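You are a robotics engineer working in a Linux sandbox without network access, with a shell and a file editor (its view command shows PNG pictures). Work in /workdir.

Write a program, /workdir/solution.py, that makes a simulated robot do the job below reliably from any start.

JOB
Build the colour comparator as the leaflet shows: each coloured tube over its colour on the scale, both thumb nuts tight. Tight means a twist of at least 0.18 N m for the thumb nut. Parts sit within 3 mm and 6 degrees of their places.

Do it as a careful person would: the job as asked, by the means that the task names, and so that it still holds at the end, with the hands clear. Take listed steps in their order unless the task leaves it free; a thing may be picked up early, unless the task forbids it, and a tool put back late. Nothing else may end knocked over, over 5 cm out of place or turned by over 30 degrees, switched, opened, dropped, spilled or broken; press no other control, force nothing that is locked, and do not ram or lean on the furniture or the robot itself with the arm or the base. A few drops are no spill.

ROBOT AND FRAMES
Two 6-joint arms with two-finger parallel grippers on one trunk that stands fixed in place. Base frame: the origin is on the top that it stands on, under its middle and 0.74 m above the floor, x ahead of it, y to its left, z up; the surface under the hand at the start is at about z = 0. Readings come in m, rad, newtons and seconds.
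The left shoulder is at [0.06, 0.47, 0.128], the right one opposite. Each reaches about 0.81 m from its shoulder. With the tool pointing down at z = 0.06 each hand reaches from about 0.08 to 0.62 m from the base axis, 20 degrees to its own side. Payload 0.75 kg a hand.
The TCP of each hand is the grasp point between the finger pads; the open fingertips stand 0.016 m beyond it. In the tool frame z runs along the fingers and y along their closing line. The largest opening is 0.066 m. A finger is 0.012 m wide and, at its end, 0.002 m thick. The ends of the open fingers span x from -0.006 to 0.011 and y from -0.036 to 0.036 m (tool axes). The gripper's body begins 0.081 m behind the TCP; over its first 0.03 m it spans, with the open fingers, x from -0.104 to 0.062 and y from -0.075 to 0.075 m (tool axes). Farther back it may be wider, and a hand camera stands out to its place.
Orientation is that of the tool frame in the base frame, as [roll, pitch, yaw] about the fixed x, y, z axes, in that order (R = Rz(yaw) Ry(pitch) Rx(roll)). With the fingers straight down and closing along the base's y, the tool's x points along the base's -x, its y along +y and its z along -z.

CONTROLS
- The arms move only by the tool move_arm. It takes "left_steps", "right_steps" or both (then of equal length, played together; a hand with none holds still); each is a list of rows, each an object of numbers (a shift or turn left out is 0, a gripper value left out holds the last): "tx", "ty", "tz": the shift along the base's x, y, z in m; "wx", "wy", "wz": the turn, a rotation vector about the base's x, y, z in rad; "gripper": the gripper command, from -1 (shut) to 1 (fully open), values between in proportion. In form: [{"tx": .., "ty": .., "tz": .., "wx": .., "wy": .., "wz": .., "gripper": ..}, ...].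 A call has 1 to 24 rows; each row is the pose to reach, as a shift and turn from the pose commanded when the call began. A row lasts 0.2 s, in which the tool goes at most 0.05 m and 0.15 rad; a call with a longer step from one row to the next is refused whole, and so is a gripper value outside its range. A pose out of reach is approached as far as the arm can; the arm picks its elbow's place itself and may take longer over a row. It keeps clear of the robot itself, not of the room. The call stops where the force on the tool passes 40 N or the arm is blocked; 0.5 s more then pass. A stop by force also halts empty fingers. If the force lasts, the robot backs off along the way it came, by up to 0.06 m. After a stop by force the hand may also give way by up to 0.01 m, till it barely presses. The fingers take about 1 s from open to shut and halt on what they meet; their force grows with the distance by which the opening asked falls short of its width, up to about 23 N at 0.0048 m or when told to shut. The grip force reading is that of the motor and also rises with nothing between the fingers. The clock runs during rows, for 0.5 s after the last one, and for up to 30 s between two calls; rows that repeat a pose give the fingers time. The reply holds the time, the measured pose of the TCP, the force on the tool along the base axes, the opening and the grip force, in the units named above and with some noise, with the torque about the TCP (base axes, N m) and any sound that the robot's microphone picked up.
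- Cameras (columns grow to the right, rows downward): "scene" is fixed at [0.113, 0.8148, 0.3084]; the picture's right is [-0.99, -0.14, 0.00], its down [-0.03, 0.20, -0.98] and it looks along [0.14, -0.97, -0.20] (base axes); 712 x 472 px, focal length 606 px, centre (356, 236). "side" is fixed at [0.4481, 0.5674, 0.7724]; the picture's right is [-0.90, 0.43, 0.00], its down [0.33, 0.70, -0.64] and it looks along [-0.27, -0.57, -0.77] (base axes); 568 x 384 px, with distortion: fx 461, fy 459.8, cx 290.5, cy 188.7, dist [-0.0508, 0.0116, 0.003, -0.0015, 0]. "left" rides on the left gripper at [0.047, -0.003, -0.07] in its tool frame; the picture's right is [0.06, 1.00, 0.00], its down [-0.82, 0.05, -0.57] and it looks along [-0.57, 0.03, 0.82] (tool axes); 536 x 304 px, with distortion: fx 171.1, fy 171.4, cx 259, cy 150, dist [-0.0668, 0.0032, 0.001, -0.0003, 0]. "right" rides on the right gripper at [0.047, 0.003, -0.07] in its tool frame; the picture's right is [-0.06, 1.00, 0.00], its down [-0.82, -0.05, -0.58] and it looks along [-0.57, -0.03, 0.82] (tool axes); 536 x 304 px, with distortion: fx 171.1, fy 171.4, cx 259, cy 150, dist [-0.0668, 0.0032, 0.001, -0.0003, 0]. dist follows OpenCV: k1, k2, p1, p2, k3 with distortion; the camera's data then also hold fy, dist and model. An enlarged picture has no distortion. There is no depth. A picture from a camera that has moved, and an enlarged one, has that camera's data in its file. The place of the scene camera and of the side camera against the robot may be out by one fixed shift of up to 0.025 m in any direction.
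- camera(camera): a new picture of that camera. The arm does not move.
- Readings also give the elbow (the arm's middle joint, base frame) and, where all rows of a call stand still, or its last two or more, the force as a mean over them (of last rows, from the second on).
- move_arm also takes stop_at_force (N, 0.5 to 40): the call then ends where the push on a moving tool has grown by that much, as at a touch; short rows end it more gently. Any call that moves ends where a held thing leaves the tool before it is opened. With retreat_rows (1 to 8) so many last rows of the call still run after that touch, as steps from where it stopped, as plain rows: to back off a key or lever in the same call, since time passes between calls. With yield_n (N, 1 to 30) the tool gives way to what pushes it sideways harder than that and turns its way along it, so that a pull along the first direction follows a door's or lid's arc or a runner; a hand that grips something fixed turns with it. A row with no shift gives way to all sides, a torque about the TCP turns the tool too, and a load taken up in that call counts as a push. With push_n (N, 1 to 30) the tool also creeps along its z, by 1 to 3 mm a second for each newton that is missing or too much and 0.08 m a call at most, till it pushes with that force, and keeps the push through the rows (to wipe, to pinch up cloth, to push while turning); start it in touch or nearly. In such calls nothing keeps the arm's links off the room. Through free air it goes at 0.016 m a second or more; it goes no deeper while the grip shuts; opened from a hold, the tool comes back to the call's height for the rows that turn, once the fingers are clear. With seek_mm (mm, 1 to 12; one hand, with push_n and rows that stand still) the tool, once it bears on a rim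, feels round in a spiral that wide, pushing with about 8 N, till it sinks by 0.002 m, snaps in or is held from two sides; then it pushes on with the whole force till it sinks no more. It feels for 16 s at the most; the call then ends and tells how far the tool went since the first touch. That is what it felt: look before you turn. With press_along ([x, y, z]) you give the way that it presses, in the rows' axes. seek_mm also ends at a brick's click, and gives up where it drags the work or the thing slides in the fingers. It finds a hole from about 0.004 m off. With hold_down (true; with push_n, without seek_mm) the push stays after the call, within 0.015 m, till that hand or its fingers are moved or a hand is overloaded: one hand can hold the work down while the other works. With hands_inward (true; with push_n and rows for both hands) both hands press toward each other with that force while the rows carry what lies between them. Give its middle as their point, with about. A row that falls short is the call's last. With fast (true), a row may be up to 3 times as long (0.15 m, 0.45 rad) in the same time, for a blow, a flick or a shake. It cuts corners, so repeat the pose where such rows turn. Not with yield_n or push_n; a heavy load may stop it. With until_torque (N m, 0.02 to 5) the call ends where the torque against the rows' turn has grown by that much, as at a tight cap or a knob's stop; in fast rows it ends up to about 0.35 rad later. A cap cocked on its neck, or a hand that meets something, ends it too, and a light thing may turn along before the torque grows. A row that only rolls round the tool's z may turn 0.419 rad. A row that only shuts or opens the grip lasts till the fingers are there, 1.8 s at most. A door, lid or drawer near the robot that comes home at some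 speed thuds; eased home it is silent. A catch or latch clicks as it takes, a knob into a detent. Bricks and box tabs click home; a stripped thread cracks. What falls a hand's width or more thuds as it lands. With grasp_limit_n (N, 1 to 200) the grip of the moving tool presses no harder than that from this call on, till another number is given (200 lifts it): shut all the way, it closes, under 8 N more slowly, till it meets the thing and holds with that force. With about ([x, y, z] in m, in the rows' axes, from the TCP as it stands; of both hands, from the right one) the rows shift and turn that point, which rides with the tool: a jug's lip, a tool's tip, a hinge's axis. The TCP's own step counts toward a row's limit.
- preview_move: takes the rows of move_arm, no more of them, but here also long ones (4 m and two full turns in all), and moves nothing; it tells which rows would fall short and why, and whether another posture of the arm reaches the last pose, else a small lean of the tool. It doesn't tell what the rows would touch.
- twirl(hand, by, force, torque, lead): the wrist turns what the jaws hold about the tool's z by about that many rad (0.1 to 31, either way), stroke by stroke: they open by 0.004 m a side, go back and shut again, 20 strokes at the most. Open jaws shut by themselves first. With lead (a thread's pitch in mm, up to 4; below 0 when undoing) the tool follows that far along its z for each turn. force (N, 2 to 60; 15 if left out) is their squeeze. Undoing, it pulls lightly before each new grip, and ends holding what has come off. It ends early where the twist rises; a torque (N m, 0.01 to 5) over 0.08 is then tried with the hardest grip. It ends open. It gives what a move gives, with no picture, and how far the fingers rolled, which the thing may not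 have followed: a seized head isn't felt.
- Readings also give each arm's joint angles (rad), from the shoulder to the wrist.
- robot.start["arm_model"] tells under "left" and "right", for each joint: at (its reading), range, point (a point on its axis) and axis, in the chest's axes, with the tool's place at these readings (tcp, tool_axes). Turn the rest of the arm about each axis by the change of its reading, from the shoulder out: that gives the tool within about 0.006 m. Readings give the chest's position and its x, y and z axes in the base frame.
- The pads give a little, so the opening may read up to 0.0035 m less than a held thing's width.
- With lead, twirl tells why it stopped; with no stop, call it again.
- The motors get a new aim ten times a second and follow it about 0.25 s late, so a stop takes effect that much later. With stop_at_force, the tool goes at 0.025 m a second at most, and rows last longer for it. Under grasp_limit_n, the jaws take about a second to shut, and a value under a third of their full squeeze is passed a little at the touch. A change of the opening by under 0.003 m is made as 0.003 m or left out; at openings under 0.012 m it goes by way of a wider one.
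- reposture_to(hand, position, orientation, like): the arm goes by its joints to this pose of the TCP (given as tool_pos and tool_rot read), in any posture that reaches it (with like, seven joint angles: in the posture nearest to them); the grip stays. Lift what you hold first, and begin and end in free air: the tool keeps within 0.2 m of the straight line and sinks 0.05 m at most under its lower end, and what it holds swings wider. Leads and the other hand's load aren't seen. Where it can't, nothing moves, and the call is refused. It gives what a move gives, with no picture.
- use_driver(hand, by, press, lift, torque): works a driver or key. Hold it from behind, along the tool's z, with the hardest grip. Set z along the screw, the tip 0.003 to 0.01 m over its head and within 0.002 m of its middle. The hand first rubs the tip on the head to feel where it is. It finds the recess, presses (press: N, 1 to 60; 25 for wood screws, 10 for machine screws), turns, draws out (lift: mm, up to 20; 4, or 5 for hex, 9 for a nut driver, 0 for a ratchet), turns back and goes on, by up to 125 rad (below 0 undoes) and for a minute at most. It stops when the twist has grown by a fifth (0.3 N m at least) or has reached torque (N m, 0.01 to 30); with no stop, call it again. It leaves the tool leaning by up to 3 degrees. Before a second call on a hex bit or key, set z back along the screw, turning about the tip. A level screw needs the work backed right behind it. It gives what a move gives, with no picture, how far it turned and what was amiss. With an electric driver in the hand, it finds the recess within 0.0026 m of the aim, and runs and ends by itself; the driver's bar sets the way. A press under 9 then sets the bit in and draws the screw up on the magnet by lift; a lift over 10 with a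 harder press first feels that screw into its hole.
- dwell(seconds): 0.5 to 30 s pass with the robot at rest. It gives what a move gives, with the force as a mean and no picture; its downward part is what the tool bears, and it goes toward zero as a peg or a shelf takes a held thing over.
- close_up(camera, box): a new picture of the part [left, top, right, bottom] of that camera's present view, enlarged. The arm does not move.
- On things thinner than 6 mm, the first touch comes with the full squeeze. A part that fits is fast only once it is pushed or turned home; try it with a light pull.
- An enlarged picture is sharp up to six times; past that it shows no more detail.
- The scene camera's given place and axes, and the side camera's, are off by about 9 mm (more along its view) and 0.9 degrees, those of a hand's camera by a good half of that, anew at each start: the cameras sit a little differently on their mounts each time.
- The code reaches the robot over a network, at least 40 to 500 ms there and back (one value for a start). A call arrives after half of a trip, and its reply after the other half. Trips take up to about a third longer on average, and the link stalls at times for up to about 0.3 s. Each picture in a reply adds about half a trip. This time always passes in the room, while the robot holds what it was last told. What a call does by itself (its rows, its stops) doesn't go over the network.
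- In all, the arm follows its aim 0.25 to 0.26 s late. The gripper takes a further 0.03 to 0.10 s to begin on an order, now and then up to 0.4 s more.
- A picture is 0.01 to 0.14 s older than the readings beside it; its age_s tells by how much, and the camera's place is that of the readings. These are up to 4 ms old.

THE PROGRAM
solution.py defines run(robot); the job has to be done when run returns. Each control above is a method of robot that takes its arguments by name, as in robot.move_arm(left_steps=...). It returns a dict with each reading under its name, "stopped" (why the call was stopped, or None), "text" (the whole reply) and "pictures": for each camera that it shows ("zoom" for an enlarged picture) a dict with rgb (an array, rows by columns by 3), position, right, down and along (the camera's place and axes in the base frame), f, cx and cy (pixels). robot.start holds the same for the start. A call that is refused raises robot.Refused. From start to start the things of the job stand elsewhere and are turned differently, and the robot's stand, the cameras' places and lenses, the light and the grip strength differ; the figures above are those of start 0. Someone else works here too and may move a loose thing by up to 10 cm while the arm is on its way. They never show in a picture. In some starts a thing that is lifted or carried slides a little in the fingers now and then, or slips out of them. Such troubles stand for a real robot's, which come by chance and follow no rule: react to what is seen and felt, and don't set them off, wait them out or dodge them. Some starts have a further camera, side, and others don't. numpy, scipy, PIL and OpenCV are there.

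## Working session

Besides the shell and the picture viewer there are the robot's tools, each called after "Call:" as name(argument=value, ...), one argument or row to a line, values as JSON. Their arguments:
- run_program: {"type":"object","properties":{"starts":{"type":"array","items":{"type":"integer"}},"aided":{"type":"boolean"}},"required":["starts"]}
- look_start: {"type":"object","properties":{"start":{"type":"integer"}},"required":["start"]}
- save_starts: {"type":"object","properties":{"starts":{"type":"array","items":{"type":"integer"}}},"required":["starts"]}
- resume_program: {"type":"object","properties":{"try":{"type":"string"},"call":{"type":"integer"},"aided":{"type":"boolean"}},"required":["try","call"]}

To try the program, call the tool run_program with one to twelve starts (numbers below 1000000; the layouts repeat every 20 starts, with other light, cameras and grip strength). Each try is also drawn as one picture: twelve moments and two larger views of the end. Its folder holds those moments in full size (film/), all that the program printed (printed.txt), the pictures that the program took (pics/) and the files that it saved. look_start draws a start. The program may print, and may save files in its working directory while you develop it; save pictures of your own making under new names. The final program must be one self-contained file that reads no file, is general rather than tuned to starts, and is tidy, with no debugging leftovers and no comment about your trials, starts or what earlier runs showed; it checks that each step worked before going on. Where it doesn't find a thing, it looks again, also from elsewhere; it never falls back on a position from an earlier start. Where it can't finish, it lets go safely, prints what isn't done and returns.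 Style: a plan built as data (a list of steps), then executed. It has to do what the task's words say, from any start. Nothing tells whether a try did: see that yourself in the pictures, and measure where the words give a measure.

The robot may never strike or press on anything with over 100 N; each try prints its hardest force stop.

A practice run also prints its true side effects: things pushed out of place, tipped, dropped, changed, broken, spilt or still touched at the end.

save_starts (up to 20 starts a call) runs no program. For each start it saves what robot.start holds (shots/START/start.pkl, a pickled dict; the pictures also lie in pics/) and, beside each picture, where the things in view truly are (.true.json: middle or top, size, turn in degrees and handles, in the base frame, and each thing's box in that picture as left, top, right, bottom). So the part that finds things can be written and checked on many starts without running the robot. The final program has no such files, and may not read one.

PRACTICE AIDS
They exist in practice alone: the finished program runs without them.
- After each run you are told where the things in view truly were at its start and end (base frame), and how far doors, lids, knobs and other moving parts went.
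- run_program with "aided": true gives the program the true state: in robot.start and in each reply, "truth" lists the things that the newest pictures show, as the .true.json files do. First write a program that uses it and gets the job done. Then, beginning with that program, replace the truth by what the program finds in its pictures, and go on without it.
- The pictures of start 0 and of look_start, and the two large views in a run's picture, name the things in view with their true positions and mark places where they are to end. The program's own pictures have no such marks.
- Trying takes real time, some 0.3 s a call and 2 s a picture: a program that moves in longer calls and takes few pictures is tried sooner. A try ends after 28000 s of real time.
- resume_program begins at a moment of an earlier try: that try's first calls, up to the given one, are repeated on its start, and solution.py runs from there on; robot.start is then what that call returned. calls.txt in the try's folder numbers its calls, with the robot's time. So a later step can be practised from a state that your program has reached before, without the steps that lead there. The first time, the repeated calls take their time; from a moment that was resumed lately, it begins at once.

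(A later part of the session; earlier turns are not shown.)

```bash
cd /workdir && cat src/e_vision.py src/f_scene.py
```

```text
# ---------------------------------------------------------------- pictures

def camera_pose(picture):
    u, _, v = np.linalg.svd(np.c_[picture["right"], picture["down"], picture["along"]])
    return pose(u @ v, picture["position"])


class View:
    """One picture with its lens; points are given in the camera's axes."""

    def __init__(self, picture):
        self.image = picture["rgb"].astype(np.float32)
        self.size = np.array(self.image.shape[1::-1])
        self.focal = np.array([picture["f"], picture.get("fy", picture["f"])])
        self.centre = np.array([picture["cx"], picture["cy"]]) - 0.5
        self.dist = np.array(picture["dist"]) if "dist" in picture else np.zeros(5)

    def project(self, points):
        x, y = np.moveaxis(points[..., :2] / np.maximum(points[..., 2:], 1e-3), -1, 0)
        k1, k2, p1, p2, k3 = self.dist
        square = np.minimum(x * x + y * y, 9)
        gain = 1 + square * (k1 + square * (k2 + square * k3))
        bent = [x * gain + 2 * p1 * x * y + p2 * (square + 2 * x * x), y * gain + p1 * (square + 2 * y * y) + 2 * p2 * x * y]
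        return np.stack(bent, -1) * self.focal + self.centre

    def shows(self, points, border=3):
        pixels = self.project(points)
        return ((points[..., 2] > 0.02) & (np.linalg.norm(points[..., :2], axis=-1) < 2.4 * points[..., 2])
                & (pixels > border).all(-1) & (pixels < self.size - 1 - border).all(-1))

    def sample(self, pixels):
        return cv2.remap(self.image, pixels.astype(np.float32), None, cv2.INTER_LINEAR, borderMode=cv2.BORDER_REPLICATE)

    def strongest_colour(self, points):
        """Hue in degrees and saturation at that one of the points which is most colourful."""
        colours = self.sample(self.project(points)[None])[0] * self.shows(points)[:, None]
        return cv2.cvtColor(colours[None], cv2.COLOR_RGB2HSV)[0, np.ptp(colours, axis=1).argmax(), :2]

    def zoom_box(self, point, radius):
        """The box that shows a ball about a point as large as stays sharp."""
        rim = self.project(point + radius * np.array([(1, 0, 0), (-1, 0, 0), (0, 1, 0), (0, -1, 0)]))
        half = self.size / 2 * np.clip((np.ptp(rim, axis=0) / self.size).max(), 1 / 6, 0.7)
        middle = np.clip(rim.mean(0) + 0.5, half, self.size - half)
        return np.r_[middle - half, middle + half].tolist()

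    def nearest_edges(self, pixels, normals, reach):
        """Offset along each normal to the likeliest edge within reach, and its strength (0 for none)."""
        span = np.ceil(reach.max()) + 1.5
        steps = np.arange(-span, span + 0.1, 0.5)
        line = pixels[:, None] + steps[:, None] * normals[:, None]
        sideways = 1.5 * (normals[:, ::-1] * (1, -1))[:, None]
        profile = (self.sample(line - sideways) + self.sample(line) + self.sample(line + sideways)) / 3
        slope = np.linalg.norm(profile[:, 3:] - profile[:, :-3], axis=2)
        level = (profile[:, 4:-1] + profile[:, 1:-4]).mean(2) / 2
        before, peak, after = slope[:, :-2], slope[:, 1:-1], slope[:, 2:]
        offset = steps[2:-3] + 0.25 + 0.25 * (before - after) / np.minimum(before - 2 * peak + after, -1e-6)
        found = (peak > before) & (peak >= after) & (peak > 7) & (np.abs(offset) < reach[:, None])
        contrast = np.where(found, peak / (level + 30), 0)
        offset = np.where(found, offset, 0)
        merit = np.sqrt(np.minimum(contrast, 0.5)) * np.exp(-np.square(offset / reach[:, None]))
        best = np.arange(len(pixels)), merit.argmax(1)
        return offset[best], np.minimum(contrast[best] / 0.15, 1)

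    def edge_rows(self, place, points, tangents):
        """For edge points of a thing at place: pixels, normals, pixels per twist, and tolerance in pixels."""
        inside = self.shows(apply(place, points))
        points, tangents = points[inside], tangents[inside]
        local = apply(place, points)
        pixels = self.project(local)
        rates = np.stack([self.project(local + 1e-5 * axis) - pixels for axis in place[:3, :3].T], -1) / 1e-5
        normals = (rates @ tangents[..., None])[:, ::-1, 0] * (1, -1)
        normals /= np.linalg.norm(normals, axis=1, keepdims=True) + 1e-9
        gain = (normals[:, None] @ rates)[:, 0]
        tolerance = np.maximum(0.7, 0.25 * MM * np.linalg.norm(gain, axis=1))
        return pixels, normals, np.c_[gain, np.cross(points, gain)], tolerance


def name_colours(samples):
    """For each colour's name the index of the sample (hue, saturation) that shows it, or None if one is missing."""
    hue, saturation = np.transpose(samples)
    miss = np.abs(wrap((hue - np.array(list(HUES.values()))[:, None]) * DEG)) / DEG + 200 * (saturation < 0.2)
    names, picks = linear_sum_assignment(miss - 30 * saturation)
    return dict(zip(HUES, picks)) if miss[names, picks].max() < 30 else None


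def unhidden(points, seen, places, grow=0.7 * MM):
    """Narrow the mask seen to the points that no frame hides; points and places are in the camera's axes."""
    rays = points / np.linalg.norm(points, axis=1, keepdims=True)
    for frame, place in places.items():
        margin = grow if frame.slots is not None else grow + 0.8 * MM
        centre, radius = apply(place, frame.shape.centre), frame.shape.radius + 2 * margin
        near = np.flatnonzero(seen & (centre @ centre - np.square(np.maximum(rays @ centre, 0)) < radius ** 2))
        if len(near):
            back = inv(place)
            seen[near] = ~frame.shape.hides(back[:3, 3], apply(back, points[near]), margin)
    return seen


def unhidden_edges(frame, places):
    """Edge points of a frame that nothing hides; places holds every frame's pose in the camera's axes."""
    eye = inv(places[frame])[:3, 3]
    points, tangents = frame.shape.edges(eye)
    others = {other: place for other, place in places.items() if other is not frame}
    seen = unhidden(apply(places[frame], points), ~frame.shape.hides(eye, points, -0.3 * MM), others)
    return points[seen], tangents[seen]


class EdgeFit:
    """Fits the edges of some frames to views taken from one place, starting from the filter's belief."""

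    def __init__(self, views, frames, places, spread):
        self.views, self.frames, self.places, self.spread = views, frames, places, spread
        self.blocks = [slice(6 * k, 6 * k + 6) for k in range(len(frames))]

    def poses(self, twists):
        return [self.places[frame] @ from_twist(twists[block]) for frame, block in zip(self.frames, self.blocks)]

    def edges(self, twists):
        places = dict(self.places)
        for frame, place in zip(self.frames, self.poses(twists)):
            correction = place @ inv(self.places[frame])
            places.update({other: correction @ before for other, before in self.places.items()
                           if other is frame or other.rides_on(frame) and other not in self.frames})
        return [unhidden_edges(frame, places) for frame in self.frames]

    def match(self, place, edges, spread):
        """Rows, offsets, strengths and reaches of one frame's edge points, all in units of their tolerance."""
        found = [np.zeros((0, 9))]
        for view in self.views:
            pixels, normals, rows, tolerance = view.edge_rows(place, *edges)
            reach = np.maximum(2.5 * np.sqrt((rows @ spread * rows).sum(1)), 2.5 * tolerance)
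            if len(rows) and (view is self.views[0] or np.median(reach) < 14):
                reach = np.minimum(reach, 16)
                offset, strength = view.nearest_edges(pixels, normals, reach)
                found.append(np.c_[rows / tolerance[:, None], offset / tolerance, strength, reach / tolerance])
        found = np.vstack(found)
        return found[:, :6], *found[:, 6:].T

    def settle(self, twists, edges, shares):
        """Match and solve by turns, while the search narrows to these shares of the prior spread."""
        size = len(twists)
        for share in shares:
            matches = [self.match(place, found, share ** 2 * self.spread[block, block])
                       for place, found, block in zip(self.poses(twists), edges, self.blocks)]
            step = np.zeros(size)
            for _ in range(4):
                info, pull = np.zeros((size, size)), np.zeros(size)
                for (rows, offset, strength, reach), block in zip(matches, self.blocks):
                    weight = strength / (1 + np.square((offset - rows @ step[block]) / (0.3 * reach)))
                    info[block, block], pull[block] = rows.T * weight @ rows, rows.T @ (weight * offset)
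                step = self.spread @ np.linalg.solve(np.eye(size) + info @ self.spread, pull + info @ twists) - twists
            twists = twists + step
        agreement = [self.agreement(rows, (np.abs(offset - rows @ step[block]) < 1) & (strength > 0), block)
                     for (rows, offset, strength, _), block in zip(matches, self.blocks)]
        return twists, info, pull - info @ step, np.array(agreement)

    def agreement(self, rows, fits, block):
        """Share of the edge points that fit, overall and in the worst direction, and the number in view."""
        if len(rows) < 8:
            return 0, 0, len(rows)
        floor = np.diag(spread_of(0.3, 0.3) ** -2.0) + np.linalg.inv(self.spread[block, block])
        worst = np.linalg.eigvals(np.linalg.solve(rows.T @ rows + floor, rows[fits].T @ rows[fits] + floor)).real.min()
        return fits.mean(), worst, len(rows)

    def solve(self, tries, random):
        """The best of several starts: poses, their information and pull, and the agreement of each frame."""
        best, merit = None, -1
        root = np.linalg.cholesky(self.spread)
        for attempt in range(tries):
            twists = root @ random.normal(size=len(root)) * (0.9 if attempt else 0)
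            edges = [(points[::2], tangents[::2]) for points, tangents in self.edges(twists)]
            twists, _, _, agreement = self.settle(twists, edges, (1, 1, 0.6, 0.4, 0.25, 0.15, 0.08, 0))
            judged = agreement[agreement[:, 2] >= 8]
            if judged[:, :2].sum() > merit:
                best, merit = twists, judged[:, :2].sum()
            if (judged[:, :2] > (0.75, 0.55)).all():
                break
        twists, info, pull, agreement = self.settle(best, self.edges(best), (0.1, 0.03, 0, 0))
        return self.poses(twists), info, pull, agreement


# ---------------------------------------------------------------- the scene: looking and moving

def wrist_coordinates(kin, tool):
    """Distance, bearing and height of the wrist, and the tool's yaw from that bearing, its tilt and its roll."""
    x, y, z = tool[:3, 3] - kin.hand * tool[:3, 2] - kin.shoulder
    upright = tool[:3, :3] @ turn(1, np.pi)
    return np.array([np.hypot(x, y), np.arctan2(y, x), z, wrap(heading(upright) - np.arctan2(y, x)),
                     np.arcsin(upright[2, 0]), np.arctan2(upright[2, 1], upright[2, 2])])


def tools_at(kin, coordinates):
    out, bearing, height, yaw, tilt, roll = np.moveaxis(coordinates, -1, 0)
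    rotation = turn(2, bearing + yaw) @ turn(1, -tilt) @ turn(0, roll) @ turn(1, np.pi)
    wrist = np.stack([out * np.cos(bearing), out * np.sin(bearing), height], -1) + kin.shoulder
    return pose(rotation, wrist + kin.hand * rotation[..., 2])


def straight(start, end, spacing=8 * MM):
    """Poses along the straight way from start (left out) to end."""
    twist = to_twist(inv(start) @ end)
    count = int(max(np.linalg.norm(twist[:3]), 0.15 * np.linalg.norm(twist[3:])) / spacing) + 1
    return np.array([start @ from_twist(twist * (k + 1) / count) for k in range(count)])


class Scene:
    """What is known of the bench, and the looks and moves that use and improve it."""

    PICTURE_NOISE = spread_of(0.12, 0.08)
    TRANSIT_MARGIN = 14 * MM

    def __init__(self, robot):
        self.robot, self.filter, self.random = robot, Filter(), np.random.default_rng(0)
        self.arms = self.left, self.right = [Arm(robot, self.filter, name) for name in ("left", "right")]
        self.lenses = {arm: View(robot.start["pictures"][arm.name]) for arm in self.arms}
        self.things, self.lost, self.keep_out = [], [], []
        self.fixtures = [Frame(self.filter, None, np.eye(4), shape=stand_shape([arm.kin.shoulder for arm in self.arms]))]

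    def add(self, name, shape):
        self.things.append(Frame(self.filter, None, np.eye(4), np.zeros(6), shape, name))
        return self.things[-1]

    def add_part(self, name, kind, holder=None, position=(0, 0, 0), sigmas=(0,) * 6):
        self.things.append(Part(self.filter, holder, pose(position=np.array(position) * MM), sigmas, kind, name))
        return self.things[-1]

    def riders(self, holder):
        """The holder, if it is a thing, and all things that move with it."""
        return [thing for thing in self.things if thing.rides_on(holder)]

    def located(self):
        return [thing for thing in self.things if not any(thing.rides_on(lost) for lost in self.lost)]

    def other(self, arm):
        return self.right if arm is self.left else self.left

    def surroundings(self, arm):
        """Everything with a shape that does not move with this arm."""
        return [thing for thing in self.located() if not thing.rides_on(arm)] + self.fixtures + self.other(arm).body()

    # -- looking

    def places_from(self, arm, tool=None):
        """Poses of all shapes in the axes of this arm's camera, now or with its tool at another pose."""
        back = inv((arm.pose() if tool is None else tool) @ arm.camera.relative())
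        return {**self.foreground(arm), **{frame: back @ frame.pose() for frame in self.surroundings(arm)}}

    def foreground(self, arm):
        """Poses of the fingers and of what they hold, in the axes of their camera."""
        back = inv(arm.camera.pose())
        return {frame: back @ frame.pose() for frame in arm.fingers + self.riders(arm)}

    def photograph(self, arm, spots=()):
        """A picture from a hand, and an enlarged one of each spot (centre, radius) that is in view."""
        views = [View(self.robot.camera(camera=arm.name)["pictures"][arm.name])]
        for centre, radius in spots:
            centre = apply(inv(arm.camera.pose()), centre)
            if views[0].shows(centre, -10):
                box = views[0].zoom_box(centre, radius)
                views.append(View(self.robot.close_up(camera=arm.name, box=box)["pictures"]["zoom"]))
        return views

    def fit(self, arm, views, frames, tries):
        _, jacobian = self.filter.predict(arm.camera, frames)
        spread = jacobian @ self.filter.cov @ jacobian.T + np.diag(np.tile(self.PICTURE_NOISE, len(frames)) ** 2)
        return EdgeFit(views, frames, self.places_from(arm), spread).solve(tries, self.random)

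    def register(self, arm, views, frames, tries=4, share=0.5):
        """Fit frames to the views and fuse those of which at least this share of the edges agrees. Returns those."""
        while frames:
            seen, info, pull, agreement = self.fit(arm, views, frames, tries)
            merit = np.minimum(agreement[:, 0] / share, agreement[:, 1] / 0.15)
            if merit.min() >= 1:
                self.filter.update(arm.camera, frames, seen, info, pull, np.tile(self.PICTURE_NOISE, len(frames)))
                break
            frames = [frame for frame, value in zip(frames, merit) if value > merit.min()]
        return frames

    def look(self, arm, frames, spots=(), **options):
        return self.register(arm, self.photograph(arm, spots), frames, **options)

    def viewpoints(self, arm, target, distances):
        """Reachable tool poses from which the camera sees the target past the fingertips."""
        yaw, tilt, distance, slant = grid(np.arange(-180, 180, 24) * DEG, np.arange(-20, 81, 20) * DEG,
                                          distances, np.array([8, 24]) * DEG)
        rotation = pointing(yaw, tilt)
        sight = np.c_[-np.sin(slant), 0 * slant, np.cos(slant)] * distance[:, None] + arm.camera.relative()[:3, 3]
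        tools = pose(rotation, target - (rotation @ sight[..., None])[..., 0])
        return tools[arm.solve(tools)[1] > 0.12]

    def view_merit(self, arm, tool, frames):
        """How well a picture from this tool pose would fix the poses of the frames."""
        places, merit = self.places_from(arm, tool), 0
        scale = np.diag(spread_of(1, 0.5))
        for frame in frames:
            _, _, rows, tolerance = self.lenses[arm].edge_rows(places[frame], *unhidden_edges(frame, places))
            rows = rows / tolerance[:, None] @ scale
            merit -= np.log(np.trace(np.linalg.inv(np.eye(6) + rows.T @ rows)))
        return merit

    def go_to_view(self, arm, target, frames, distances=(0.17, 0.23, 0.3), unlike=(), side=(0, 0, 0)):
        """Move to a good place to see the frames from: toward this side of them, in no posture like those in unlike."""
        def facing(tools):
            sight = apply(tools, arm.camera.relative()[:3, 3]) - target
            return sight @ side / np.linalg.norm(sight, axis=1)

        tools = self.viewpoints(arm, target, distances)
        tools = tools[np.argsort(0.05 * self.random.random(len(tools)) - facing(tools))[:300]]
        tools = tools[self.clearance(arm, tools) > 20 * MM][:90]
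        if self.other(arm).held:
            tools = tools[self.clearance(arm, shift(z=0.05) @ tools) > 20 * MM]
        merit = np.array([self.view_merit(arm, tool, frames) for tool in tools]) + 15 * facing(tools)
        joints = arm.solve(tools)[0]
        merit -= 0.12 * np.abs(joints - arm.q).max(-1, initial=0)
        for q in unlike:
            merit -= 3 * np.exp(-np.square(joints - q).sum(1) / 1.5)
        self.go_to_any(arm, tools[np.argsort(-merit)], rest=2)

    # -- moving

    def clearance(self, arm, tools, gap=None, carrying=None, ignore=()):
        """Spare distance of the arm from everything else with its tool at each pose; at most 0.04 m."""
        if not len(tools):
            return np.zeros(0)
        gap = arm.gap if gap is None else gap
        if carrying is None:
            carrying = [(arm.held, arm.held.relative())] if arm.held else []
        parts = [(arm.shape.skin, 6 * MM)] + [(finger.shape.skin + (0, side * gap / 2, 0), 0)
                                              for side, finger in zip((-1, 1), arm.fingers)]
        parts += [(apply(local, thing.shape.skin), 0) for thing, local in carrying]
        upper, forearm, _ = arm.kin.links(arm.solve(tools)[0])
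        bone = np.c_[np.zeros((11, 2)), np.linspace(0, 0.3, 11)]
        points = np.concatenate([apply(tools, np.vstack([skin for skin, _ in parts])),
                                 apply(forearm, bone), apply(upper, bone[8:])], 1)
        padding = np.concatenate([np.full(len(skin), pad) for skin, pad in parts] + [np.full(14, 50 * MM)])
        spare = np.minimum((points[..., 2] - padding).min(1), 0.04)
        low, high = points.min(1) - 0.09, points.max(1) + 0.09
        for frame in self.surroundings(arm) + self.keep_out:
            if frame in ignore or any(frame is thing for thing, _ in carrying):
                continue
            place = frame.pose()
            corners = apply(place, frame.shape.corners)
            near = np.flatnonzero((low < corners.max(0)).all(1) & (high > corners.min(0)).all(1))
            if len(near):
                local = apply(inv(place), points[near].reshape(-1, 3))
                pads, rows = np.tile(padding, len(near)), np.repeat(near, len(padding))
                beyond = np.maximum(frame.shape.low - local, local - frame.shape.high)
                close = np.maximum(np.maximum(beyond[:, 0], beyond[:, 1]), beyond[:, 2]) - pads < spare[rows]
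                if close.any():
                    np.minimum.at(spare, rows[close], frame.shape.distance(local[close]) - pads[close])
        return spare

    def route(self, arm, goal, start=None):
        """Tool poses along a free way to the goal, or None."""
        kin = arm.kin
        start = arm.pose() if start is None else start
        first, last = wrist_coordinates(kin, start), wrist_coordinates(kin, goal)
        ends = self.clearance(arm, np.array([start, goal]))

        def raised(point, height, pull):
            out = min(point[0] - pull, np.sqrt(max((kin.upper + kin.forearm - 0.012) ** 2 - height ** 2, 0)))
            return np.r_[max(out, min(point[0], 0.2)), point[1], height, point[3:]]

        top = max(first[2], last[2])
        options = [[]] + [[raised(first, top + rise, pull), raised(last, top + rise, pull)]
                          for pull in (0, 0.08, 0.18) for rise in (0, 0.025, 0.06, 0.1, 0.16)]
        for _ in range(25):
            rise, pull = self.random.uniform((0, 0), (0.2, 0.2))
            middle = (first + last) / 2 * (1, 1, 1, 1, self.random.uniform(), 1)
            middle += self.random.normal(size=6) * (0.05, 0.3, 0, 0.5, 0, 0)
            options.append([raised(first, first[2] + rise / 2, pull / 2), raised(middle, top + rise, pull),
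                            raised(last, last[2] + rise / 2, pull / 2)])
        for vias in options:
            corners = np.array([first, *vias, last])
            way = np.r_[0, np.cumsum(np.linalg.norm(np.diff(corners, axis=0) * (1, 0.5, 1, 0.15, 0.25, 0.25), axis=1) + 1e-6)]
            marks = np.linspace(0, way[-1], int(way[-1] / 0.015) + 2)[1:]
            tools = tools_at(kin, np.transpose([np.interp(marks, way, column) for column in corners.T]))
            joints, room = arm.solve(np.vstack([[start], tools]))
            if room.min() < min(0.02, room[0] - 0.01) or np.abs(np.diff(joints, axis=0)).max() > 0.4:
                continue
            away = np.array([marks, way[-1] - marks])
            needed = (np.minimum(ends, 8 * MM)[:, None] - 2 * MM + 0.2 * (away - 0.06).clip(0)).min(0)
            needed = np.minimum(needed, self.TRANSIT_MARGIN)
            if all((self.clearance(arm, tools[k::3]) >= needed[k::3]).all() for k in range(min(3, len(tools)))):
                return tools
        return None

    def route_to_any(self, arm, goals):
        routes = (self.route(arm, goal) for goal in goals[:6])
        return next((tools for tools in routes if tools is not None), None)

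    def go_to_any(self, arm, goals, rest=0):
        tools = self.route_to_any(arm, goals)
        if tools is None:
            raise Trouble(f"the {arm.name} arm found no free way")
        arm.follow(tools, rest=rest)

    def go_to(self, arm, goal, rest=0):
        self.go_to_any(arm, [goal], rest)

    def park(self, arm):
        """Draw an arm back to its own side, high above the bench."""
        side = np.sign(arm.kin.shoulder[1])
        goals = tools_at(arm.kin, np.array([(out, -side * bearing, 0.32, 0, 0, 0)
                                            for out, bearing in ((0.24, 0.25), (0.2, 0.6), (0.2, 0))]))
        if np.linalg.norm(goals[0, :3, 3] - arm.position()) > 0.03:
            self.go_to_any(arm, goals[self.clearance(arm, goals) > 20 * MM])
```

```bash
cd /workdir && cat src/h_handling.py
```

```text
# ---------------------------------------------------------------- picking and placing

class Handler(Surveyor):
    """Picks parts up and puts them into their seats."""

    HOVER = 35 * MM

    # -- choosing

    def strain(self, arm, tools, gap, ignore):
        """How awkward each way (a row of tool poses) is for the arm; infinite where it cannot go."""
        ignore = [*ignore, *self.other(arm).body()]
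        joints, room = arm.solve(tools)
        room = room.min(1)
        strain = np.where(room > 0.03, 0.05 / (room + 0.02).clip(0.01) + 0.25 * np.abs(joints[:, 0, 3])
                          + 0.03 * np.abs(joints[:, 0, 5]), np.inf)
        spare = np.full(len(tools), np.inf)
        for stage in range(tools.shape[1]):
            open_ways = np.flatnonzero(np.isfinite(strain) & (spare > 1 * MM))
            if len(open_ways):
                found = self.clearance(arm, tools[open_ways, stage], gap, carrying=[], ignore=ignore)
                spare[open_ways] = np.minimum(spare[open_ways], found)
        return np.where(spare > 1 * MM, strain + 4 * MM / spare.clip(1 * MM), np.inf)

    def ways_to_take(self, arm, part, grasp, place=None):
        """The strain of taking the part with this grasp, for each of its symmetries."""
        tools = (part.pose() if place is None else place) @ part.kind.symmetries() @ grasp
        ways = shift(z=np.array([0, 0.5, 1]) * self.HOVER) @ tools[:, None]
        return self.strain(arm, ways, part.kind.opening * MM, [part])

    def ways_to_put(self, arm, part, grasp, seat):
        """The strain of seating the part from this grasp, for each of its symmetries."""
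        ways, entry = [], seat.entry
        for symmetry in part.kind.symmetries():
            lead = leading_end(symmetry @ grasp)
            stages = [np.eye(4), entry.pose(entry.gate, lead), entry.pose(entry.above, lead)]
            ways.append(seat.pose() @ stages @ symmetry @ grasp)
        return self.strain(arm, np.array(ways), (part.kind.width + 8) * MM, [part])

    def choose_grasp(self, part, seat, place=None):
        """The least strain with which one arm can bring the part to the seat, that arm, and its grasp."""
        best = (np.inf, None, None)
        for grasp, cost in zip(*part.kind.grasps()):
            for arm in self.arms:
                if cost + 0.5 < best[0]:
                    strain = cost + self.ways_to_take(arm, part, grasp, place).min()
                    if strain < best[0]:
                        strain += self.ways_to_put(arm, part, grasp, seat).min()
                    if strain < best[0]:
                        best = (strain, arm, grasp)
        return best

    def choose_relay(self, part, seat):
        """A free place on the bench where one arm can leave the part for the other."""
        x, y, yaw = grid(np.arange(0.1, 0.5, 0.04), np.arange(-0.16, 0.17, 0.04), [0] if part.kind.spins > 2 else np.arange(6) * np.pi / 3)
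        places = pose(turn(2, yaw), np.c_[x, y, 0 * x])
        skin = apply(places, part.shape.skin).reshape(-1, 3)
        spare = np.min([frame.shape.distance(apply(inv(frame.pose()), skin)).reshape(len(places), -1).min(1)
                        for frame in self.things + self.fixtures if frame is not part], 0)
        merit = spare.clip(max=0.07) - 0.3 * np.abs(y) - 0.1 * np.abs(x - 0.25)
        best = (np.inf, None)
        for place in places[[k for k in np.argsort(-merit) if spare[k] > 0.025][:16]]:
            relay = Seat(None, place, TABLE)
            strain = self.choose_grasp(part, seat, place)[0]
            if strain < best[0]:
                strain += self.choose_grasp(part, relay)[0]
            if strain < best[0]:
                best = (strain, relay)
        return best

    # -- picking

    def jostle(self, part):
        """Allow for a touch on the part having shifted what it stands in."""
        if part.parent is not None:
            part.parent.blur(spread_of((0.5, 0.5, 0), (0, 0, 0.15)))

    def pick(self, arm, part, grasp):
        kind = part.kind
        self.park(self.other(arm))
        arm.grip(kind.opening * MM, grasp_limit_n=200)
        strain = self.ways_to_take(arm, part, grasp)
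        part.spin(kind.symmetries()[strain.argmin()])
        self.go_to(arm, shift(z=self.HOVER) @ part.pose() @ grasp, rest=1)
        frames = [part] if part.parent is None else [part.parent, part]
        if part not in self.look(arm, frames, part.spots(), tries=8):
            raise Trouble(f"the {part.name} is not where it was")
        arm.follow(straight(arm.pose(), shift(z=20 * MM) @ part.pose() @ grasp), speed=0.06, rest=1)
        self.look(arm, frames, part.spots())
        arm.follow(straight(arm.pose(), part.pose() @ grasp), speed=0.04, rest=1, free=False)
        note('grasp err', mmdeg(inv(part.pose() @ grasp) @ arm.pose()))
        arm.grip(0)
        note('gap', arm.gap / MM, arm.squeeze)
        if not kind.fills(arm.gap):
            raise Trouble(f"the fingers missed the {part.name}")
        off = to_twist(inv(grasp) @ inv(part.pose()) @ arm.pose()) * (1, 0, 1, 0, 1, 0)
        self.jostle(part)
        part.origin = part.parent, part.relative()
        part.put(arm, inv(grasp @ from_twist(off)), np.zeros(6))
        part.blur(part.pad_noise((1, 0.25, 1), (0.4, 1.5, 0.3)))
        arm.held = part
        arm.follow(straight(arm.pose(), shift(z=kind.lift * MM) @ arm.pose()), speed=0.06, rest=1, free=False)
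        self.check_grip(arm)
        self.look(arm, [part], part.spots())
        note('in hand', mmdeg(part.relative() @ grasp), 'gap', arm.gap / MM)

    def check_grip(self, arm):
        if not arm.held.kind.fills(arm.gap):
            raise Trouble(f"the {arm.held.name} has left the fingers")

    def look_in_hand(self, arm, seat):
        """See where the held part is, which may have slid in the fingers, against its seat."""
        part, eyes = arm.held, self.other(arm) if seat.entry.watched else arm
        self.check_grip(arm)
        if eyes is not arm:
            self.look(arm, [seat.holder])
        views = self.photograph(eyes, part.spots())
        if seat.holder is not None and not self.register(eyes, views, [seat.holder]):
            seat.holder.blur(spread_of((3, 3, 0), (0, 0, 1)))
            if not self.register(eyes, views, [seat.holder], 16):
                raise Trouble(f"the {seat.holder.name} is not where it was")
        for slide, tries in ((0.7, 3), (4, 16)):
            part.blur(part.pad_noise((slide, 0.03, slide), (0.03, slide, 0.03)))
            if self.register(eyes, views, [part], tries):
                return
        raise Trouble(f"the {part.name} is not seen in the fingers")

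    # -- placing

    def bring(self, arm, places, **options):
        """Move so that the held part goes along straight ways through these poses."""
        tools = [arm.pose()]
        for place in np.reshape(places, (-1, 4, 4)):
            tools += list(straight(tools[-1], place @ inv(arm.held.relative()), 4 * MM))
        arm.follow(np.array(tools[1:]), rest=1, **options)

    def place(self, arm, seat):
        part, entry = arm.held, seat.entry
        strain = self.ways_to_put(arm, part, inv(part.relative()), seat)
        if not np.isfinite(strain.min()):
            raise Trouble(f"the {part.name} cannot be seated from this grasp")
        symmetry = part.kind.symmetries()[strain.argmin()]
        lead = leading_end(symmetry @ inv(part.relative()))
        ends = np.array([(side * entry.span / 2 * MM, 0, 0) for side in (-1, 1)])

        def at(stage):
            return seat.pose() @ entry.pose(stage, lead) @ symmetry

        def miss(stage):
            out = (apply(part.pose(), ends) - apply(at(stage), ends)) @ seat.pose()[:3, :3] / MM
            note('miss', stage, out.ravel(), 'lean %.1f' % (lean(inv(at(stage)) @ part.pose()) / DEG))
            return out

        self.go_to(arm, at(entry.above) @ inv(part.relative()), rest=1)
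        if entry.watched:
            self.other(arm).grip(FULL_GAP)
            self.go_to_view(self.other(arm), part.position(), [part, seat.holder], (0.2, 0.26, 0.33))
        self.look_in_hand(arm, seat)
        miss(entry.above)  # dev
        for attempt in range(10):
            self.bring(arm, at(entry.hover), speed=0.04)
            self.bring(arm, at(entry.gate), speed=0.025)
            miss(entry.gate)  # dev
            self.look_in_hand(arm, seat)
            if np.linalg.norm(miss(entry.gate)[:, :2], axis=1).max() > entry.tolerance * (1 + 0.15 * attempt):
                continue
            for stage in entry.inside:
                self.bring(arm, at(stage), speed=0.02, free=False)
                self.look_in_hand(arm, seat)
                if miss(stage)[:, 2].max() > 4.5:
                    break
            else:
                break
            self.bring(arm, shift(z=(entry.gate[2] - stage[2]) * MM) @ part.pose(), speed=0.03, free=False)
        else:
            raise Trouble(f"the {part.name} did not go in")
        self.bring(arm, at((0, 0, 2, 0)), speed=0.04, free=False)
        self.bring(arm, at((0, 0, -3, 0)), speed=0.02, free=False)
        miss((0, 0, 0, 0))  # dev

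    def let_go(self, arm, seat):
        part = arm.held
        arm.relax()
        arm.grip((part.kind.width + 9) * MM)
        arm.held = None
        part.put(seat.holder, seat.local, part.kind.seated)
        arm.follow(straight(arm.pose(), shift(z=25 * MM) @ arm.pose()), speed=0.06, rest=1, free=False)
        arm.synchronise()

    def check_seated(self, arm, part, seat):
        """Make sure by a look, if need be from elsewhere, that the part stands in its seat."""
        frames, postures = [part] if seat.holder is None else [seat.holder, part], []
        self.jostle(part)
        while part not in self.look(arm, frames, part.spots(), tries=8):
            if len(postures) == 2:
                raise Trouble(f"the {part.name} is not seen in its place")
            postures.append(arm.q)
            part.blur(part.kind.seated * 2)
            self.go_to_view(arm, apply(part.pose(), part.shape.centre), frames, unlike=postures)
        off = inv(seat.pose()) @ part.pose()
        note('seated', mmdeg(off))
        if np.abs(off[:3, 3]).max() > seat.entry.play * MM or lean(off) > 5 * DEG:
            raise Trouble(f"the {part.name} does not sit in its place")

    def transfer(self, part, seat):
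        """Bring a part from where it stands, or from the hand that holds it, into its seat."""
        if part.parent in self.arms:
            arm = part.parent
        else:
            strain, arm, grasp = self.choose_grasp(part, seat)
            if strain > 6 and part.kind in (NUT, BAR):
                detour, relay = self.choose_relay(part, seat)
                if detour + 2 < strain:
                    note('relay', part.name, '%.1f' % detour, relay.local[:3, 3])
                    self.transfer(part, relay)
                    strain, arm, grasp = self.choose_grasp(part, seat)
            if arm is None:
                raise Trouble(f"no arm can bring the {part.name} to its place")
            note('==', part.name.replace(' ', '_'), arm.name, 'strain %.1f' % strain, 'tilt %.0f' % (180 - lean(grasp) / DEG), 'at', grasp[:3, 3] / MM)
            self.pick(arm, part, grasp)
        self.place(arm, seat)
        self.let_go(arm, seat)
        self.check_seated(arm, part, seat)

    # -- turning nuts

    def free_roll(self, arm, nut):
        """Tool poses round the nut's head for the longest roll that this arm can make there."""
        tool = pose(pointing(0, 0), nut.position((0, 0, NUT_GRIP_Z)))
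        tools = tool @ pose(turn(2, np.linspace(-2.8, 2.8, 29) - arm.solve(tool)[0][5]))
        spare = self.clearance(arm, tools, 40 * MM, ignore=self.riders(nut.parent) + self.other(arm).body())
        free = (spare > 10 * MM) & (arm.solve(shift(z=15 * MM) @ tools)[1] > 0.03)
        return max((tools[run[free[run]]] for run in np.split(np.arange(len(tools)), np.flatnonzero(~free))), key=len)

    def centre_on(self, arm, nut):
        """Bring the open fingers round the nut's head, with the wrist's axis on the stud."""
        for attempt in range(4):
            nut.blur(spread_of((0.05, 0.05, 0.7), 0))
            self.jostle(nut)
            if nut not in self.look(arm, [nut.parent, nut], nut.spots(), tries=8):
                raise Trouble("the nut is not seen on its stud")
            goal = nut.position((0, 0, NUT_GRIP_Z))
            note('centre', (arm.position() - goal) / MM)
            if np.linalg.norm((arm.position() - goal) * (1, 1, 0.5)) < (1.3 + 0.3 * attempt) * MM:
                return
            arm.follow(straight(arm.pose(), pose(pointing(heading(arm.pose()) + np.pi, 0), goal)), 0.04, rest=1, free=False)
            arm.relax()

    def run_down(self, arm, nut, seat, first, last):
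        """Turn the nut with a light grip, stroke by stroke, till it meets the bar. Returns the idle torque."""
        idle, turned = [], 0
        while turned < 70:
            arm.roll(first, 0.4)
            self.centre_on(arm, nut)
            arm.grip(0, grasp_limit_n=10)
            if not NUT.fills(arm.gap):
                raise Trouble("the fingers missed the nut")
            reply = arm.roll(last, 0.3, until_torque=0.1)
            turned += max(arm.q[5] - first, 1)
            height = (inv(seat.pose()) @ nut.pose())[2, 3] / MM
            note('stroke', 'turned %.1f height %.1f' % (turned, height), reply[arm.name + "_moment"][2], reply['stopped'])
            arm.grip(38 * MM, grasp_limit_n=200)
            if not reply["stopped"]:
                idle.append(reply[arm.name + "_moment"][2])
                continue
            arm.synchronise()
            if height < 2.5:
                return np.median(idle or [0.06])
        raise Trouble("the nut does not run down")

    def pull_tight(self, arm, nut, first, idle):
        """Turn the nut on with the full grip, in small steps, till the twist is well above what is asked."""
        for _ in range(3):
            arm.roll(first + self.random.uniform(0, 0.5), 0.4)
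            self.centre_on(arm, nut)
            arm.grip(0)
            twists = [0, 0]
            while len(twists) < 27 and np.mean(twists[-2:]) < 1.4 * TIGHT:
                reply = arm.send(np.tile(arm.aim + (0, 0, 0, 0, 0, 0.03), (2, 1)))
                twists.append(reply[arm.name + "_moment"][2] - idle)
            note('twists', np.array(twists), 'friction', idle)
            arm.relax()
            arm.grip(38 * MM)
            if np.convolve(twists, (0.5, 0.5)).max() > 1.25 * TIGHT:
                return
        raise Trouble("the nut did not come tight")

    def tighten(self, nut, seat):
        rolls = {arm: self.free_roll(arm, nut) for arm in self.arms}
        arm = max(self.arms, key=lambda arm: len(rolls[arm]) - 30 * np.linalg.norm(arm.kin.shoulder - nut.position()))
        if len(rolls[arm]) < 5:
            raise Trouble("no arm has room to turn the nut")
        first, last = arm.solve(rolls[arm][[0, -1]])[0][:, 5]
        note('tighten', arm.name, 'roll %.1f %.1f' % (first, last))
        self.park(self.other(arm))
        arm.grip(38 * MM, grasp_limit_n=200)
        self.go_to(arm, shift(z=15 * MM) @ rolls[arm][0], rest=1)
        self.pull_tight(arm, nut, first, self.run_down(arm, nut, seat, first, last))
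        arm.follow(straight(arm.pose(), shift(z=18 * MM) @ arm.pose()), speed=0.06, rest=1, free=False)
        arm.synchronise()
        self.check_seated(arm, nut, seat)


def leading_end(tool):
    """Which end of a long part, +1 or -1 along x, the camera of a tool with this pose looks toward."""
    return -1 if tool[0, 0] > 0 else 1
```

```bash
cd /workdir && cat src/g_survey.py src/i_job.py
```

```text
# ---------------------------------------------------------------- finding things

def ramp(value, low, high):
    return np.clip((value - low) / (high - low), 0, 1)


class TopView:
    """Pictures from above, fused into maps of how dark, grey, pale and brassy each spot is against the bench."""

    STEP = 4 * MM
    X, Y = np.meshgrid(np.arange(-0.1, 0.85, STEP), np.arange(-0.6, 0.6, STEP), indexing="ij")
    POINTS = np.c_[X.ravel(), Y.ravel(), np.full(X.size, 10 * MM)]
    BENCH = (X > 0.05) & (X < 0.4) & (np.abs(Y) < 0.45)

    def __init__(self, shots, known):
        """Each shot is (arm, joint readings, view, foreground). What known things cover is left blank."""
        total, weights = np.zeros((4, *self.X.shape)), 1e-3
        for arm, q, view, foreground in shots:
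            camera = arm.camera_at(q)
            points = apply(inv(camera), self.POINTS)
            clear = unhidden(points, view.shows(points), foreground, 3 * MM)
            colour = np.log(view.sample(view.project(points).reshape(*self.X.shape, 2)) + 10)
            colour -= np.median(colour[self.BENCH & clear.reshape(self.X.shape)], axis=0)
            warmth, dark = colour[..., 0] - colour[..., 2], ramp(-colour.mean(2), 0.6, 1.0)
            clear = unhidden(points, clear, {frame: inv(camera) @ frame.pose() for frame in known}, 7 * MM)
            weight = (clear * (camera[2, 3] / np.linalg.norm(points, axis=1)) ** 6).reshape(self.X.shape)
            total += weight * np.array([dark, ramp(-warmth, 0.04, 0.11) * (1 - dark),
                                        ramp(-warmth, -0.08, 0.08), ramp(warmth, 0.12, 0.35)])
            weights = weights + weight
        self.cues = dict(zip(("dark", "grey", "pale", "brass"), np.float32(total / weights)))

    def stencil(self, frames, back):
        """Weights that add up the rim of the frames' footprint, less the bench round it, about the first frame."""
        half = int(max(frame.shape.radius for frame in frames) / self.STEP) + 7
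        steps = np.arange(-half, half + 1) * self.STEP
        points = apply(frames[0].pose(), np.transpose(grid(steps, steps, (3 * MM, 10 * MM, 18 * MM))))
        distance = np.min([frame.shape.distance(apply(inv(frame.pose()), points)) for frame in frames], 0)
        covered = distance.reshape(len(steps), len(steps), -1).min(2) < 0
        depth, away = (distance_transform_edt(mask) * self.STEP for mask in (covered, ~covered))
        inside, around = np.array([covered & (depth < 30 * MM), (away > 5 * MM) & (away < 22 * MM)]) & (steps < back)
        return np.float32(inside / inside.sum() - around / around.sum())

    def matches(self, frames, sought):
        """The likeliest places of the first frame, which carries the others, the best first."""
        stencil = self.stencil(frames, sought.back)
        middle = (len(stencil) // 2,) * 2
        yaws = np.arange(*sought.yaws, 3)
        scores = np.array([cv2.filter2D(self.cues[sought.cue], -1, borderType=cv2.BORDER_CONSTANT,
                                        kernel=cv2.warpAffine(stencil, cv2.getRotationMatrix2D(middle, yaw, 1), stencil.shape))
                           for yaw in yaws.tolist()])
        region = (self.X > sought.ahead[0]) & (self.X < sought.ahead[1]) & (np.abs(self.Y) < sought.aside)
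        score, places = scores.max(0) * region, []
        while score.max() > sought.least and len(places) < 4:
            at = np.unravel_index(score.argmax(), score.shape)
            places.append(on_table(self.X[at], self.Y[at], yaws[scores[:, at[0], at[1]].argmax()] * DEG))
            note('match', frames[0].name, '%.2f' % score.max(), mmdeg(places[-1])[[0, 1, 5]])
            score[np.hypot(self.X - self.X[at], self.Y - self.Y[at]) < 20 * MM + len(stencil) * self.STEP / 5] = 0
        return places


@dataclass(frozen=True)
class Sought:
    """How a thing shows in the top view: its cue, the least score, the range of its turn (degrees), the
    turns that look alike from afar, how far ahead and to either side it may stand, and up to which y
    of its own its outline can be seen."""

    cue: str
    least: float
    yaws: tuple = (0, 1)
    alike: tuple = (0,)
    ahead: tuple = (-0.05, 0.62)
    aside: float = 0.5
    back: float = np.inf


class Surveyor(Scene):
    """Finds the things on the bench."""

    STATIONS = ((0.22, 0.75, 0.38, 0, -0.2, 0), (0.4, 1.15, 0.36, -0.95, -0.2, 0),
                (0.37, 0.7, 0.37, 0.75, -0.15, 0), (0.42, 0.9, 0.36, -2.2, -0.1, 0))
    ROUGH = spread_of((7, 7, 0.2), (0.05, 0.05, 2.5))

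    def __init__(self, robot):
        super().__init__(robot)
        self.shots = []
        self.low_air = self.zone(((-50, 600), (-600, 600), (0, 130)))
        self.background = self.zone(((410, 900), (-900, 900), (0, 270)))
        self.keep_out = [self.low_air, self.background]

    def zone(self, *boxes):
        return Frame(self.filter, None, np.eye(4), shape=boxes_shape(*boxes))

    def nearer_arm(self, point):
        return self.left if point[1] > 0 else self.right

    def survey(self, stray=0.0):
        """Take pictures of the whole bench from above, from the usual stations or from some way off them."""
        self.shots = []
        for arm in self.arms:
            self.park(self.other(arm))
            mirror = -np.sign(arm.kin.shoulder[1]) * np.array([0, 1, 0, 1, 0, 0]) + (1, 0, 1, 0, 1, 1)
            for station in self.STATIONS:
                stations = station + stray * self.random.uniform(-1, 1, (6, 6)) * (0.04, 0.2, 0, 0.7, 0, 0)
                tools = self.route_to_any(arm, tools_at(arm.kin, stations * mirror))
                if tools is not None:
                    arm.follow(tools, rest=2)
                    self.shots.append((arm, arm.q, self.photograph(arm)[0], self.foreground(arm)))

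    def candidates(self, thing, sought):
        return TopView(self.shots, self.located() + self.fixtures).matches(self.riders(thing), sought)

    def find(self, thing, sought, frames):
        """Find a lost thing in the survey, and make sure of it by a close look at the frames."""
        for attempt in range(3):
            if attempt:
                self.survey(stray=1)
            for place in self.candidates(thing, sought):
                self.lost.remove(thing)
                if self.confirm(thing, [place @ on_table(0, 0, yaw * DEG) for yaw in sought.alike], frames):
                    return
                self.lost.append(thing)
        raise Trouble(f"the {thing.name} was not found")

    def confirm(self, thing, places, frames):
        """Tell at which of these places the thing stands, if at any."""
        arm, postures = self.nearer_arm(places[0][:3, 3]), []
        self.park(self.other(arm))
        size = max(frame.shape.radius for frame in frames)
        for _ in range(2):
            thing.put(None, places[0], self.ROUGH)
            target = apply(thing.pose(), thing.shape.centre * (1, 1, 0.6))
            self.go_to_view(arm, target, frames, (0.22, 0.27, 0.32), postures, side=(0, 0, 0.3))
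            postures.append(arm.q)
            views, merits = self.photograph(arm, [(target, size + 15 * MM)]), []
            for place in places:
                thing.put(None, place, self.ROUGH)
                merits.append(self.fit(arm, views, frames, 10)[3][:, 0].mean())
            thing.put(None, places[np.argmax(merits)], self.ROUGH)
            note('confirm', thing.name, np.array(merits))
            if max(merits) > 0.6 and self.register(arm, views, frames, 20, share=0.6):
                return True
        return False

    def calibrate(self, arm, landmark):
        """Learn the errors of an arm's readings from views of one thing in several postures."""
        self.park(self.other(arm))
        postures, fused = [], 0
        while fused < 4:
            if len(postures) == 10:
                raise Trouble(f"the {arm.name} camera does not make out the {landmark.name}")
            self.go_to_view(arm, landmark.position((0, 0, 40)), [landmark], (0.19, 0.25) if fused else (0.26, 0.32), postures)
            postures.append(arm.q)
            fused += landmark in self.look(arm, [landmark] + arm.fingers, tries=14, share=0.62)

    def read_colours(self, holder, patches, side):
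        """Which colour each patch, some points on the holder, shows from this side of it."""
        patches = np.array(patches) * MM
        target, postures = apply(holder.pose(), patches.mean((0, 1))), []
        arm = self.nearer_arm(target)
        for arm in (arm, self.other(arm)) * 2:
            self.park(self.other(arm))
            self.go_to_view(arm, target, [holder], unlike=postures, side=holder.pose()[:3, :3] @ side)
            postures.append(arm.q)
            views = self.photograph(arm, [(target, 0.1)])
            if self.register(arm, views, [holder]):
                place = inv(arm.camera.pose()) @ holder.pose()
                samples = [views[-1].strongest_colour(apply(place, patch)) for patch in patches]
                note('colours', holder.name, np.array(samples).T)
                if names := name_colours(samples):
                    return names
        raise Trouble(f"the colours on the {holder.name} could not be told apart")


# ---------------------------------------------------------------- the job

class Job(Handler):
    """The kit of the colour comparator, and the actions that the plan is made of."""

    def __init__(self, robot):
        super().__init__(robot)
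        self.leaflet = self.add("leaflet", leaflet_shape())
        self.block = self.add("comparator block", block_shape())
        self.rack = self.add("tube rack", rack_shape())
        self.rest = self.add("parts rest", rest_shape())
        self.add_part("top bar", BAR, self.rest, (0, 0, 14), spread_of((1, 1, 0.3), (0.2, 0.05, 0.3)))
        self.add_part("screen", SCREEN, self.rest, (0, 48, 4), spread_of((1, 0.5, 0.3), (1, 0.05, 0.2)))
        self.tubes = [self.add_part("tube", TUBE, self.rack, (x, y, RACK_FLOOR_Z), spread_of(0.3, (0.4, 0.4, 0.01)))
                      for x, y in RACK_HOLES]
        self.nuts = [self.add_part("thumb nut", NUT) for _ in range(2)]
        self.sought = {self.leaflet: Sought("pale", 0.35, (-126, -53), ahead=(0.38, 0.72), aside=0.22, back=0),
                       self.block: Sought("dark", 0.3, (0, 180), (0, 180)),
                       self.rack: Sought("grey", 0.3, (0, 90), (0, 90)),
                       self.rest: Sought("grey", 0.25, (0, 360), (0, 180)),
                       **dict.fromkeys(self.nuts, Sought("brass", 0.08, aside=0.58))}
        self.lost = list(self.sought)
        self.seats, self.seated = {}, {}

    # -- finding

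    def find_kit(self):
        for arm in self.arms:
            self.register(arm, [self.lenses[arm]], arm.fingers, tries=12)
            arm.synchronise()
        self.survey()
        self.find_leaflet()
        self.find_on_bench(self.block)
        for arm in self.arms:
            self.calibrate(arm, self.block)
        self.find_leaflet()
        for thing in list(self.lost):
            self.find_on_bench(thing)

    def find_on_bench(self, thing):
        self.find(thing, self.sought[thing], self.riders(thing) if thing is self.rest else [thing])

    def find_leaflet(self):
        """The leaflet is only in the way, as are the wall and whatever else stands in line with its back."""
        self.lost = list(dict.fromkeys(self.lost + [self.leaflet]))
        for attempt in range(3):
            for place in self.candidates(self.leaflet, self.sought[self.leaflet]):
                self.leaflet.put(None, place, self.ROUGH)
                self.lost.remove(self.leaflet)
                x = place[0, 3] / MM
                self.background.shape = boxes_shape(((x + 25, 2000), (-900, 900), (0, 150)),
                                                    ((x + 100, 2000), (-900, 900), (0, 900)))
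                return
            self.survey(stray=1)
        raise Trouble("the leaflet was not found")

    def sort_tubes(self):
        """Name the tubes in the rack by their colours; the two clear ones are the long cells."""
        caps = [[(x + dx, y + dy, RACK_FLOOR_Z + TUBE_LENGTH - 3) for dx in (-4, 0, 4) for dy in (-4, 0, 4)]
                for x, y in RACK_HOLES]
        names = {index: colour for colour, index in self.read_colours(self.rack, caps, (0, 0, 1)).items()}
        for index, tube in enumerate(self.tubes):
            tube.name, tube.kind = (f"{names[index]} tube", TUBE) if index in names else ("long cell", CELL)
            tube.shape = tube.kind.shape
        self.keep_out = [self.background]

    def read_scale(self):
        """Learn from the scale which pocket takes which colour, and lay out all seats on the block."""
        def seat(x, y, z, entry):
            return Seat(self.block, shift(x * MM, y * MM, z * MM), entry)

        patches = [[(x + dx, SCALE_Y, SCALE_Z + dz) for dx in (-4, 4) for dz in np.arange(-3, 3.1, 0.5)] for x in POCKET_X]
        pockets = self.read_colours(self.block, patches, (0, -0.77, 0.64))
        note('scale', pockets, [tube.name for tube in self.tubes])
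        self.seats = {colour: seat(POCKET_X[index], ROW_Y, FLOOR_Z, POCKET) for colour, index in pockets.items()}
        self.seats.update({"slot": seat(0, SLOT_Y, FLOOR_Z, SLOT), "posts": seat(0, ROW_Y, BAR_Z, STUDS)})
        for side, x in (("left", -STUD_X), ("right", STUD_X)):
            self.seats[f"{side} stud"] = seat(x, ROW_Y, BAR_Z + BAR_HEIGHT + THREAD_START, THREAD)
        for label, x in zip(("test", "blank"), CELL_X):
            self.seats[label] = seat(x, ROW_Y, FLOOR_Z, BAR_HOLE)

    # -- building

    def install(self, name, place):
        """Put a part of this name, the handiest if there are two, into its place on the block."""
        seat = self.seats[place]
        parts = [thing for thing in self.things if thing.name == name and thing not in self.seated.values()]
        part = parts[0] if len(parts) == 1 else min(parts, key=lambda part: self.choose_grasp(part, seat)[0])
        self.persist(lambda: self.transfer(part, seat), part)
        self.seated[place] = part

    def screw_tight(self, place):
        nut, seat = self.seated[place], self.seats[place]
        home = Seat(self.block, seat.local @ shift(z=-THREAD_START * MM), THREAD)
        self.persist(lambda: self.tighten(nut, home), nut)

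    def persist(self, action, part):
        """Try an action on a part; after a trouble, take stock and try again."""
        for tries_left in reversed(range(6)):
            try:
                return action()
            except Trouble as trouble:
                note('TROUBLE', trouble)
                print("trouble:", trouble)  # dev
                if not tries_left:
                    raise
                self.recover(part)

    def recover(self, part):
        for arm in self.arms:
            self.withdraw(arm)
        if part.parent in self.arms:
            return self.check_place(self.block)
        self.check_place(part if part.parent is None else part.parent)

    def withdraw(self, arm):
        """Free an arm from whatever it was at, and raise it."""
        arm.synchronise()
        if arm.held and not arm.held.kind.fills(arm.gap):
            arm.held.put(*arm.held.origin, arm.held.kind.seated)
            arm.held = None
        if not arm.held:
            arm.grip(min(max(arm.gap + 10 * MM, 34 * MM), FULL_GAP), grasp_limit_n=200)
        if self.clearance(arm, arm.pose()[None], ignore=self.keep_out)[0] < 20 * MM:
            rise = 70 * MM if arm.held and arm.held.kind is CELL else 35 * MM
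            arm.follow(straight(arm.pose(), shift(z=rise) @ arm.pose()), speed=0.05, rest=1, free=False)

    def check_place(self, thing):
        """See whether a thing still stands where it stood; if not, find it anew."""
        self.keep_out = [self.background, self.low_air]
        if not self.confirm(thing, [thing.pose()], self.riders(thing) if thing is self.rest else [thing]):
            self.lost.append(thing)
            self.survey()
            self.find_on_bench(thing)
        self.keep_out = [self.background]

    def stand_back(self):
        for arm in self.arms:
            self.park(arm)


@dataclass(frozen=True)
class Step:
    goal: str
    action: object
    arguments: tuple = ()


PLAN = [
    Step("find the kit on the bench", Job.find_kit),
    Step("tell the tubes apart", Job.sort_tubes),
    Step("read the colour scale", Job.read_scale),
    Step("stand the screen in its slot", Job.install, ("screen", "slot")),
    *(Step(f"put the {colour} tube over its colour", Job.install, (f"{colour} tube", colour)) for colour in HUES),
    Step("lay the top bar on the posts", Job.install, ("top bar", "posts")),
    Step("set a thumb nut on the left stud", Job.install, ("thumb nut", "left stud")),
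    Step("screw the left thumb nut tight", Job.screw_tight, ("left stud",)),
    Step("set a thumb nut on the right stud", Job.install, ("thumb nut", "right stud")),
    Step("screw the right thumb nut tight", Job.screw_tight, ("right stud",)),
    Step("put a long cell in at TEST", Job.install, ("long cell", "test")),
    Step("put a long cell in at BLANK", Job.install, ("long cell", "blank")),
    Step("take the hands clear", Job.stand_back),
]


def run(robot):
    job = Job(robot)
    for number, step in enumerate(PLAN):
        try:
            note('STEP', step.goal)
            step.action(job, *step.arguments)
        except (Trouble, robot.Refused) as trouble:
            print(f"Stopped: {trouble}. Not done: " + "; ".join(left.goal for left in PLAN[number:]) + ".")
            return
    print("The colour comparator is built.")
```

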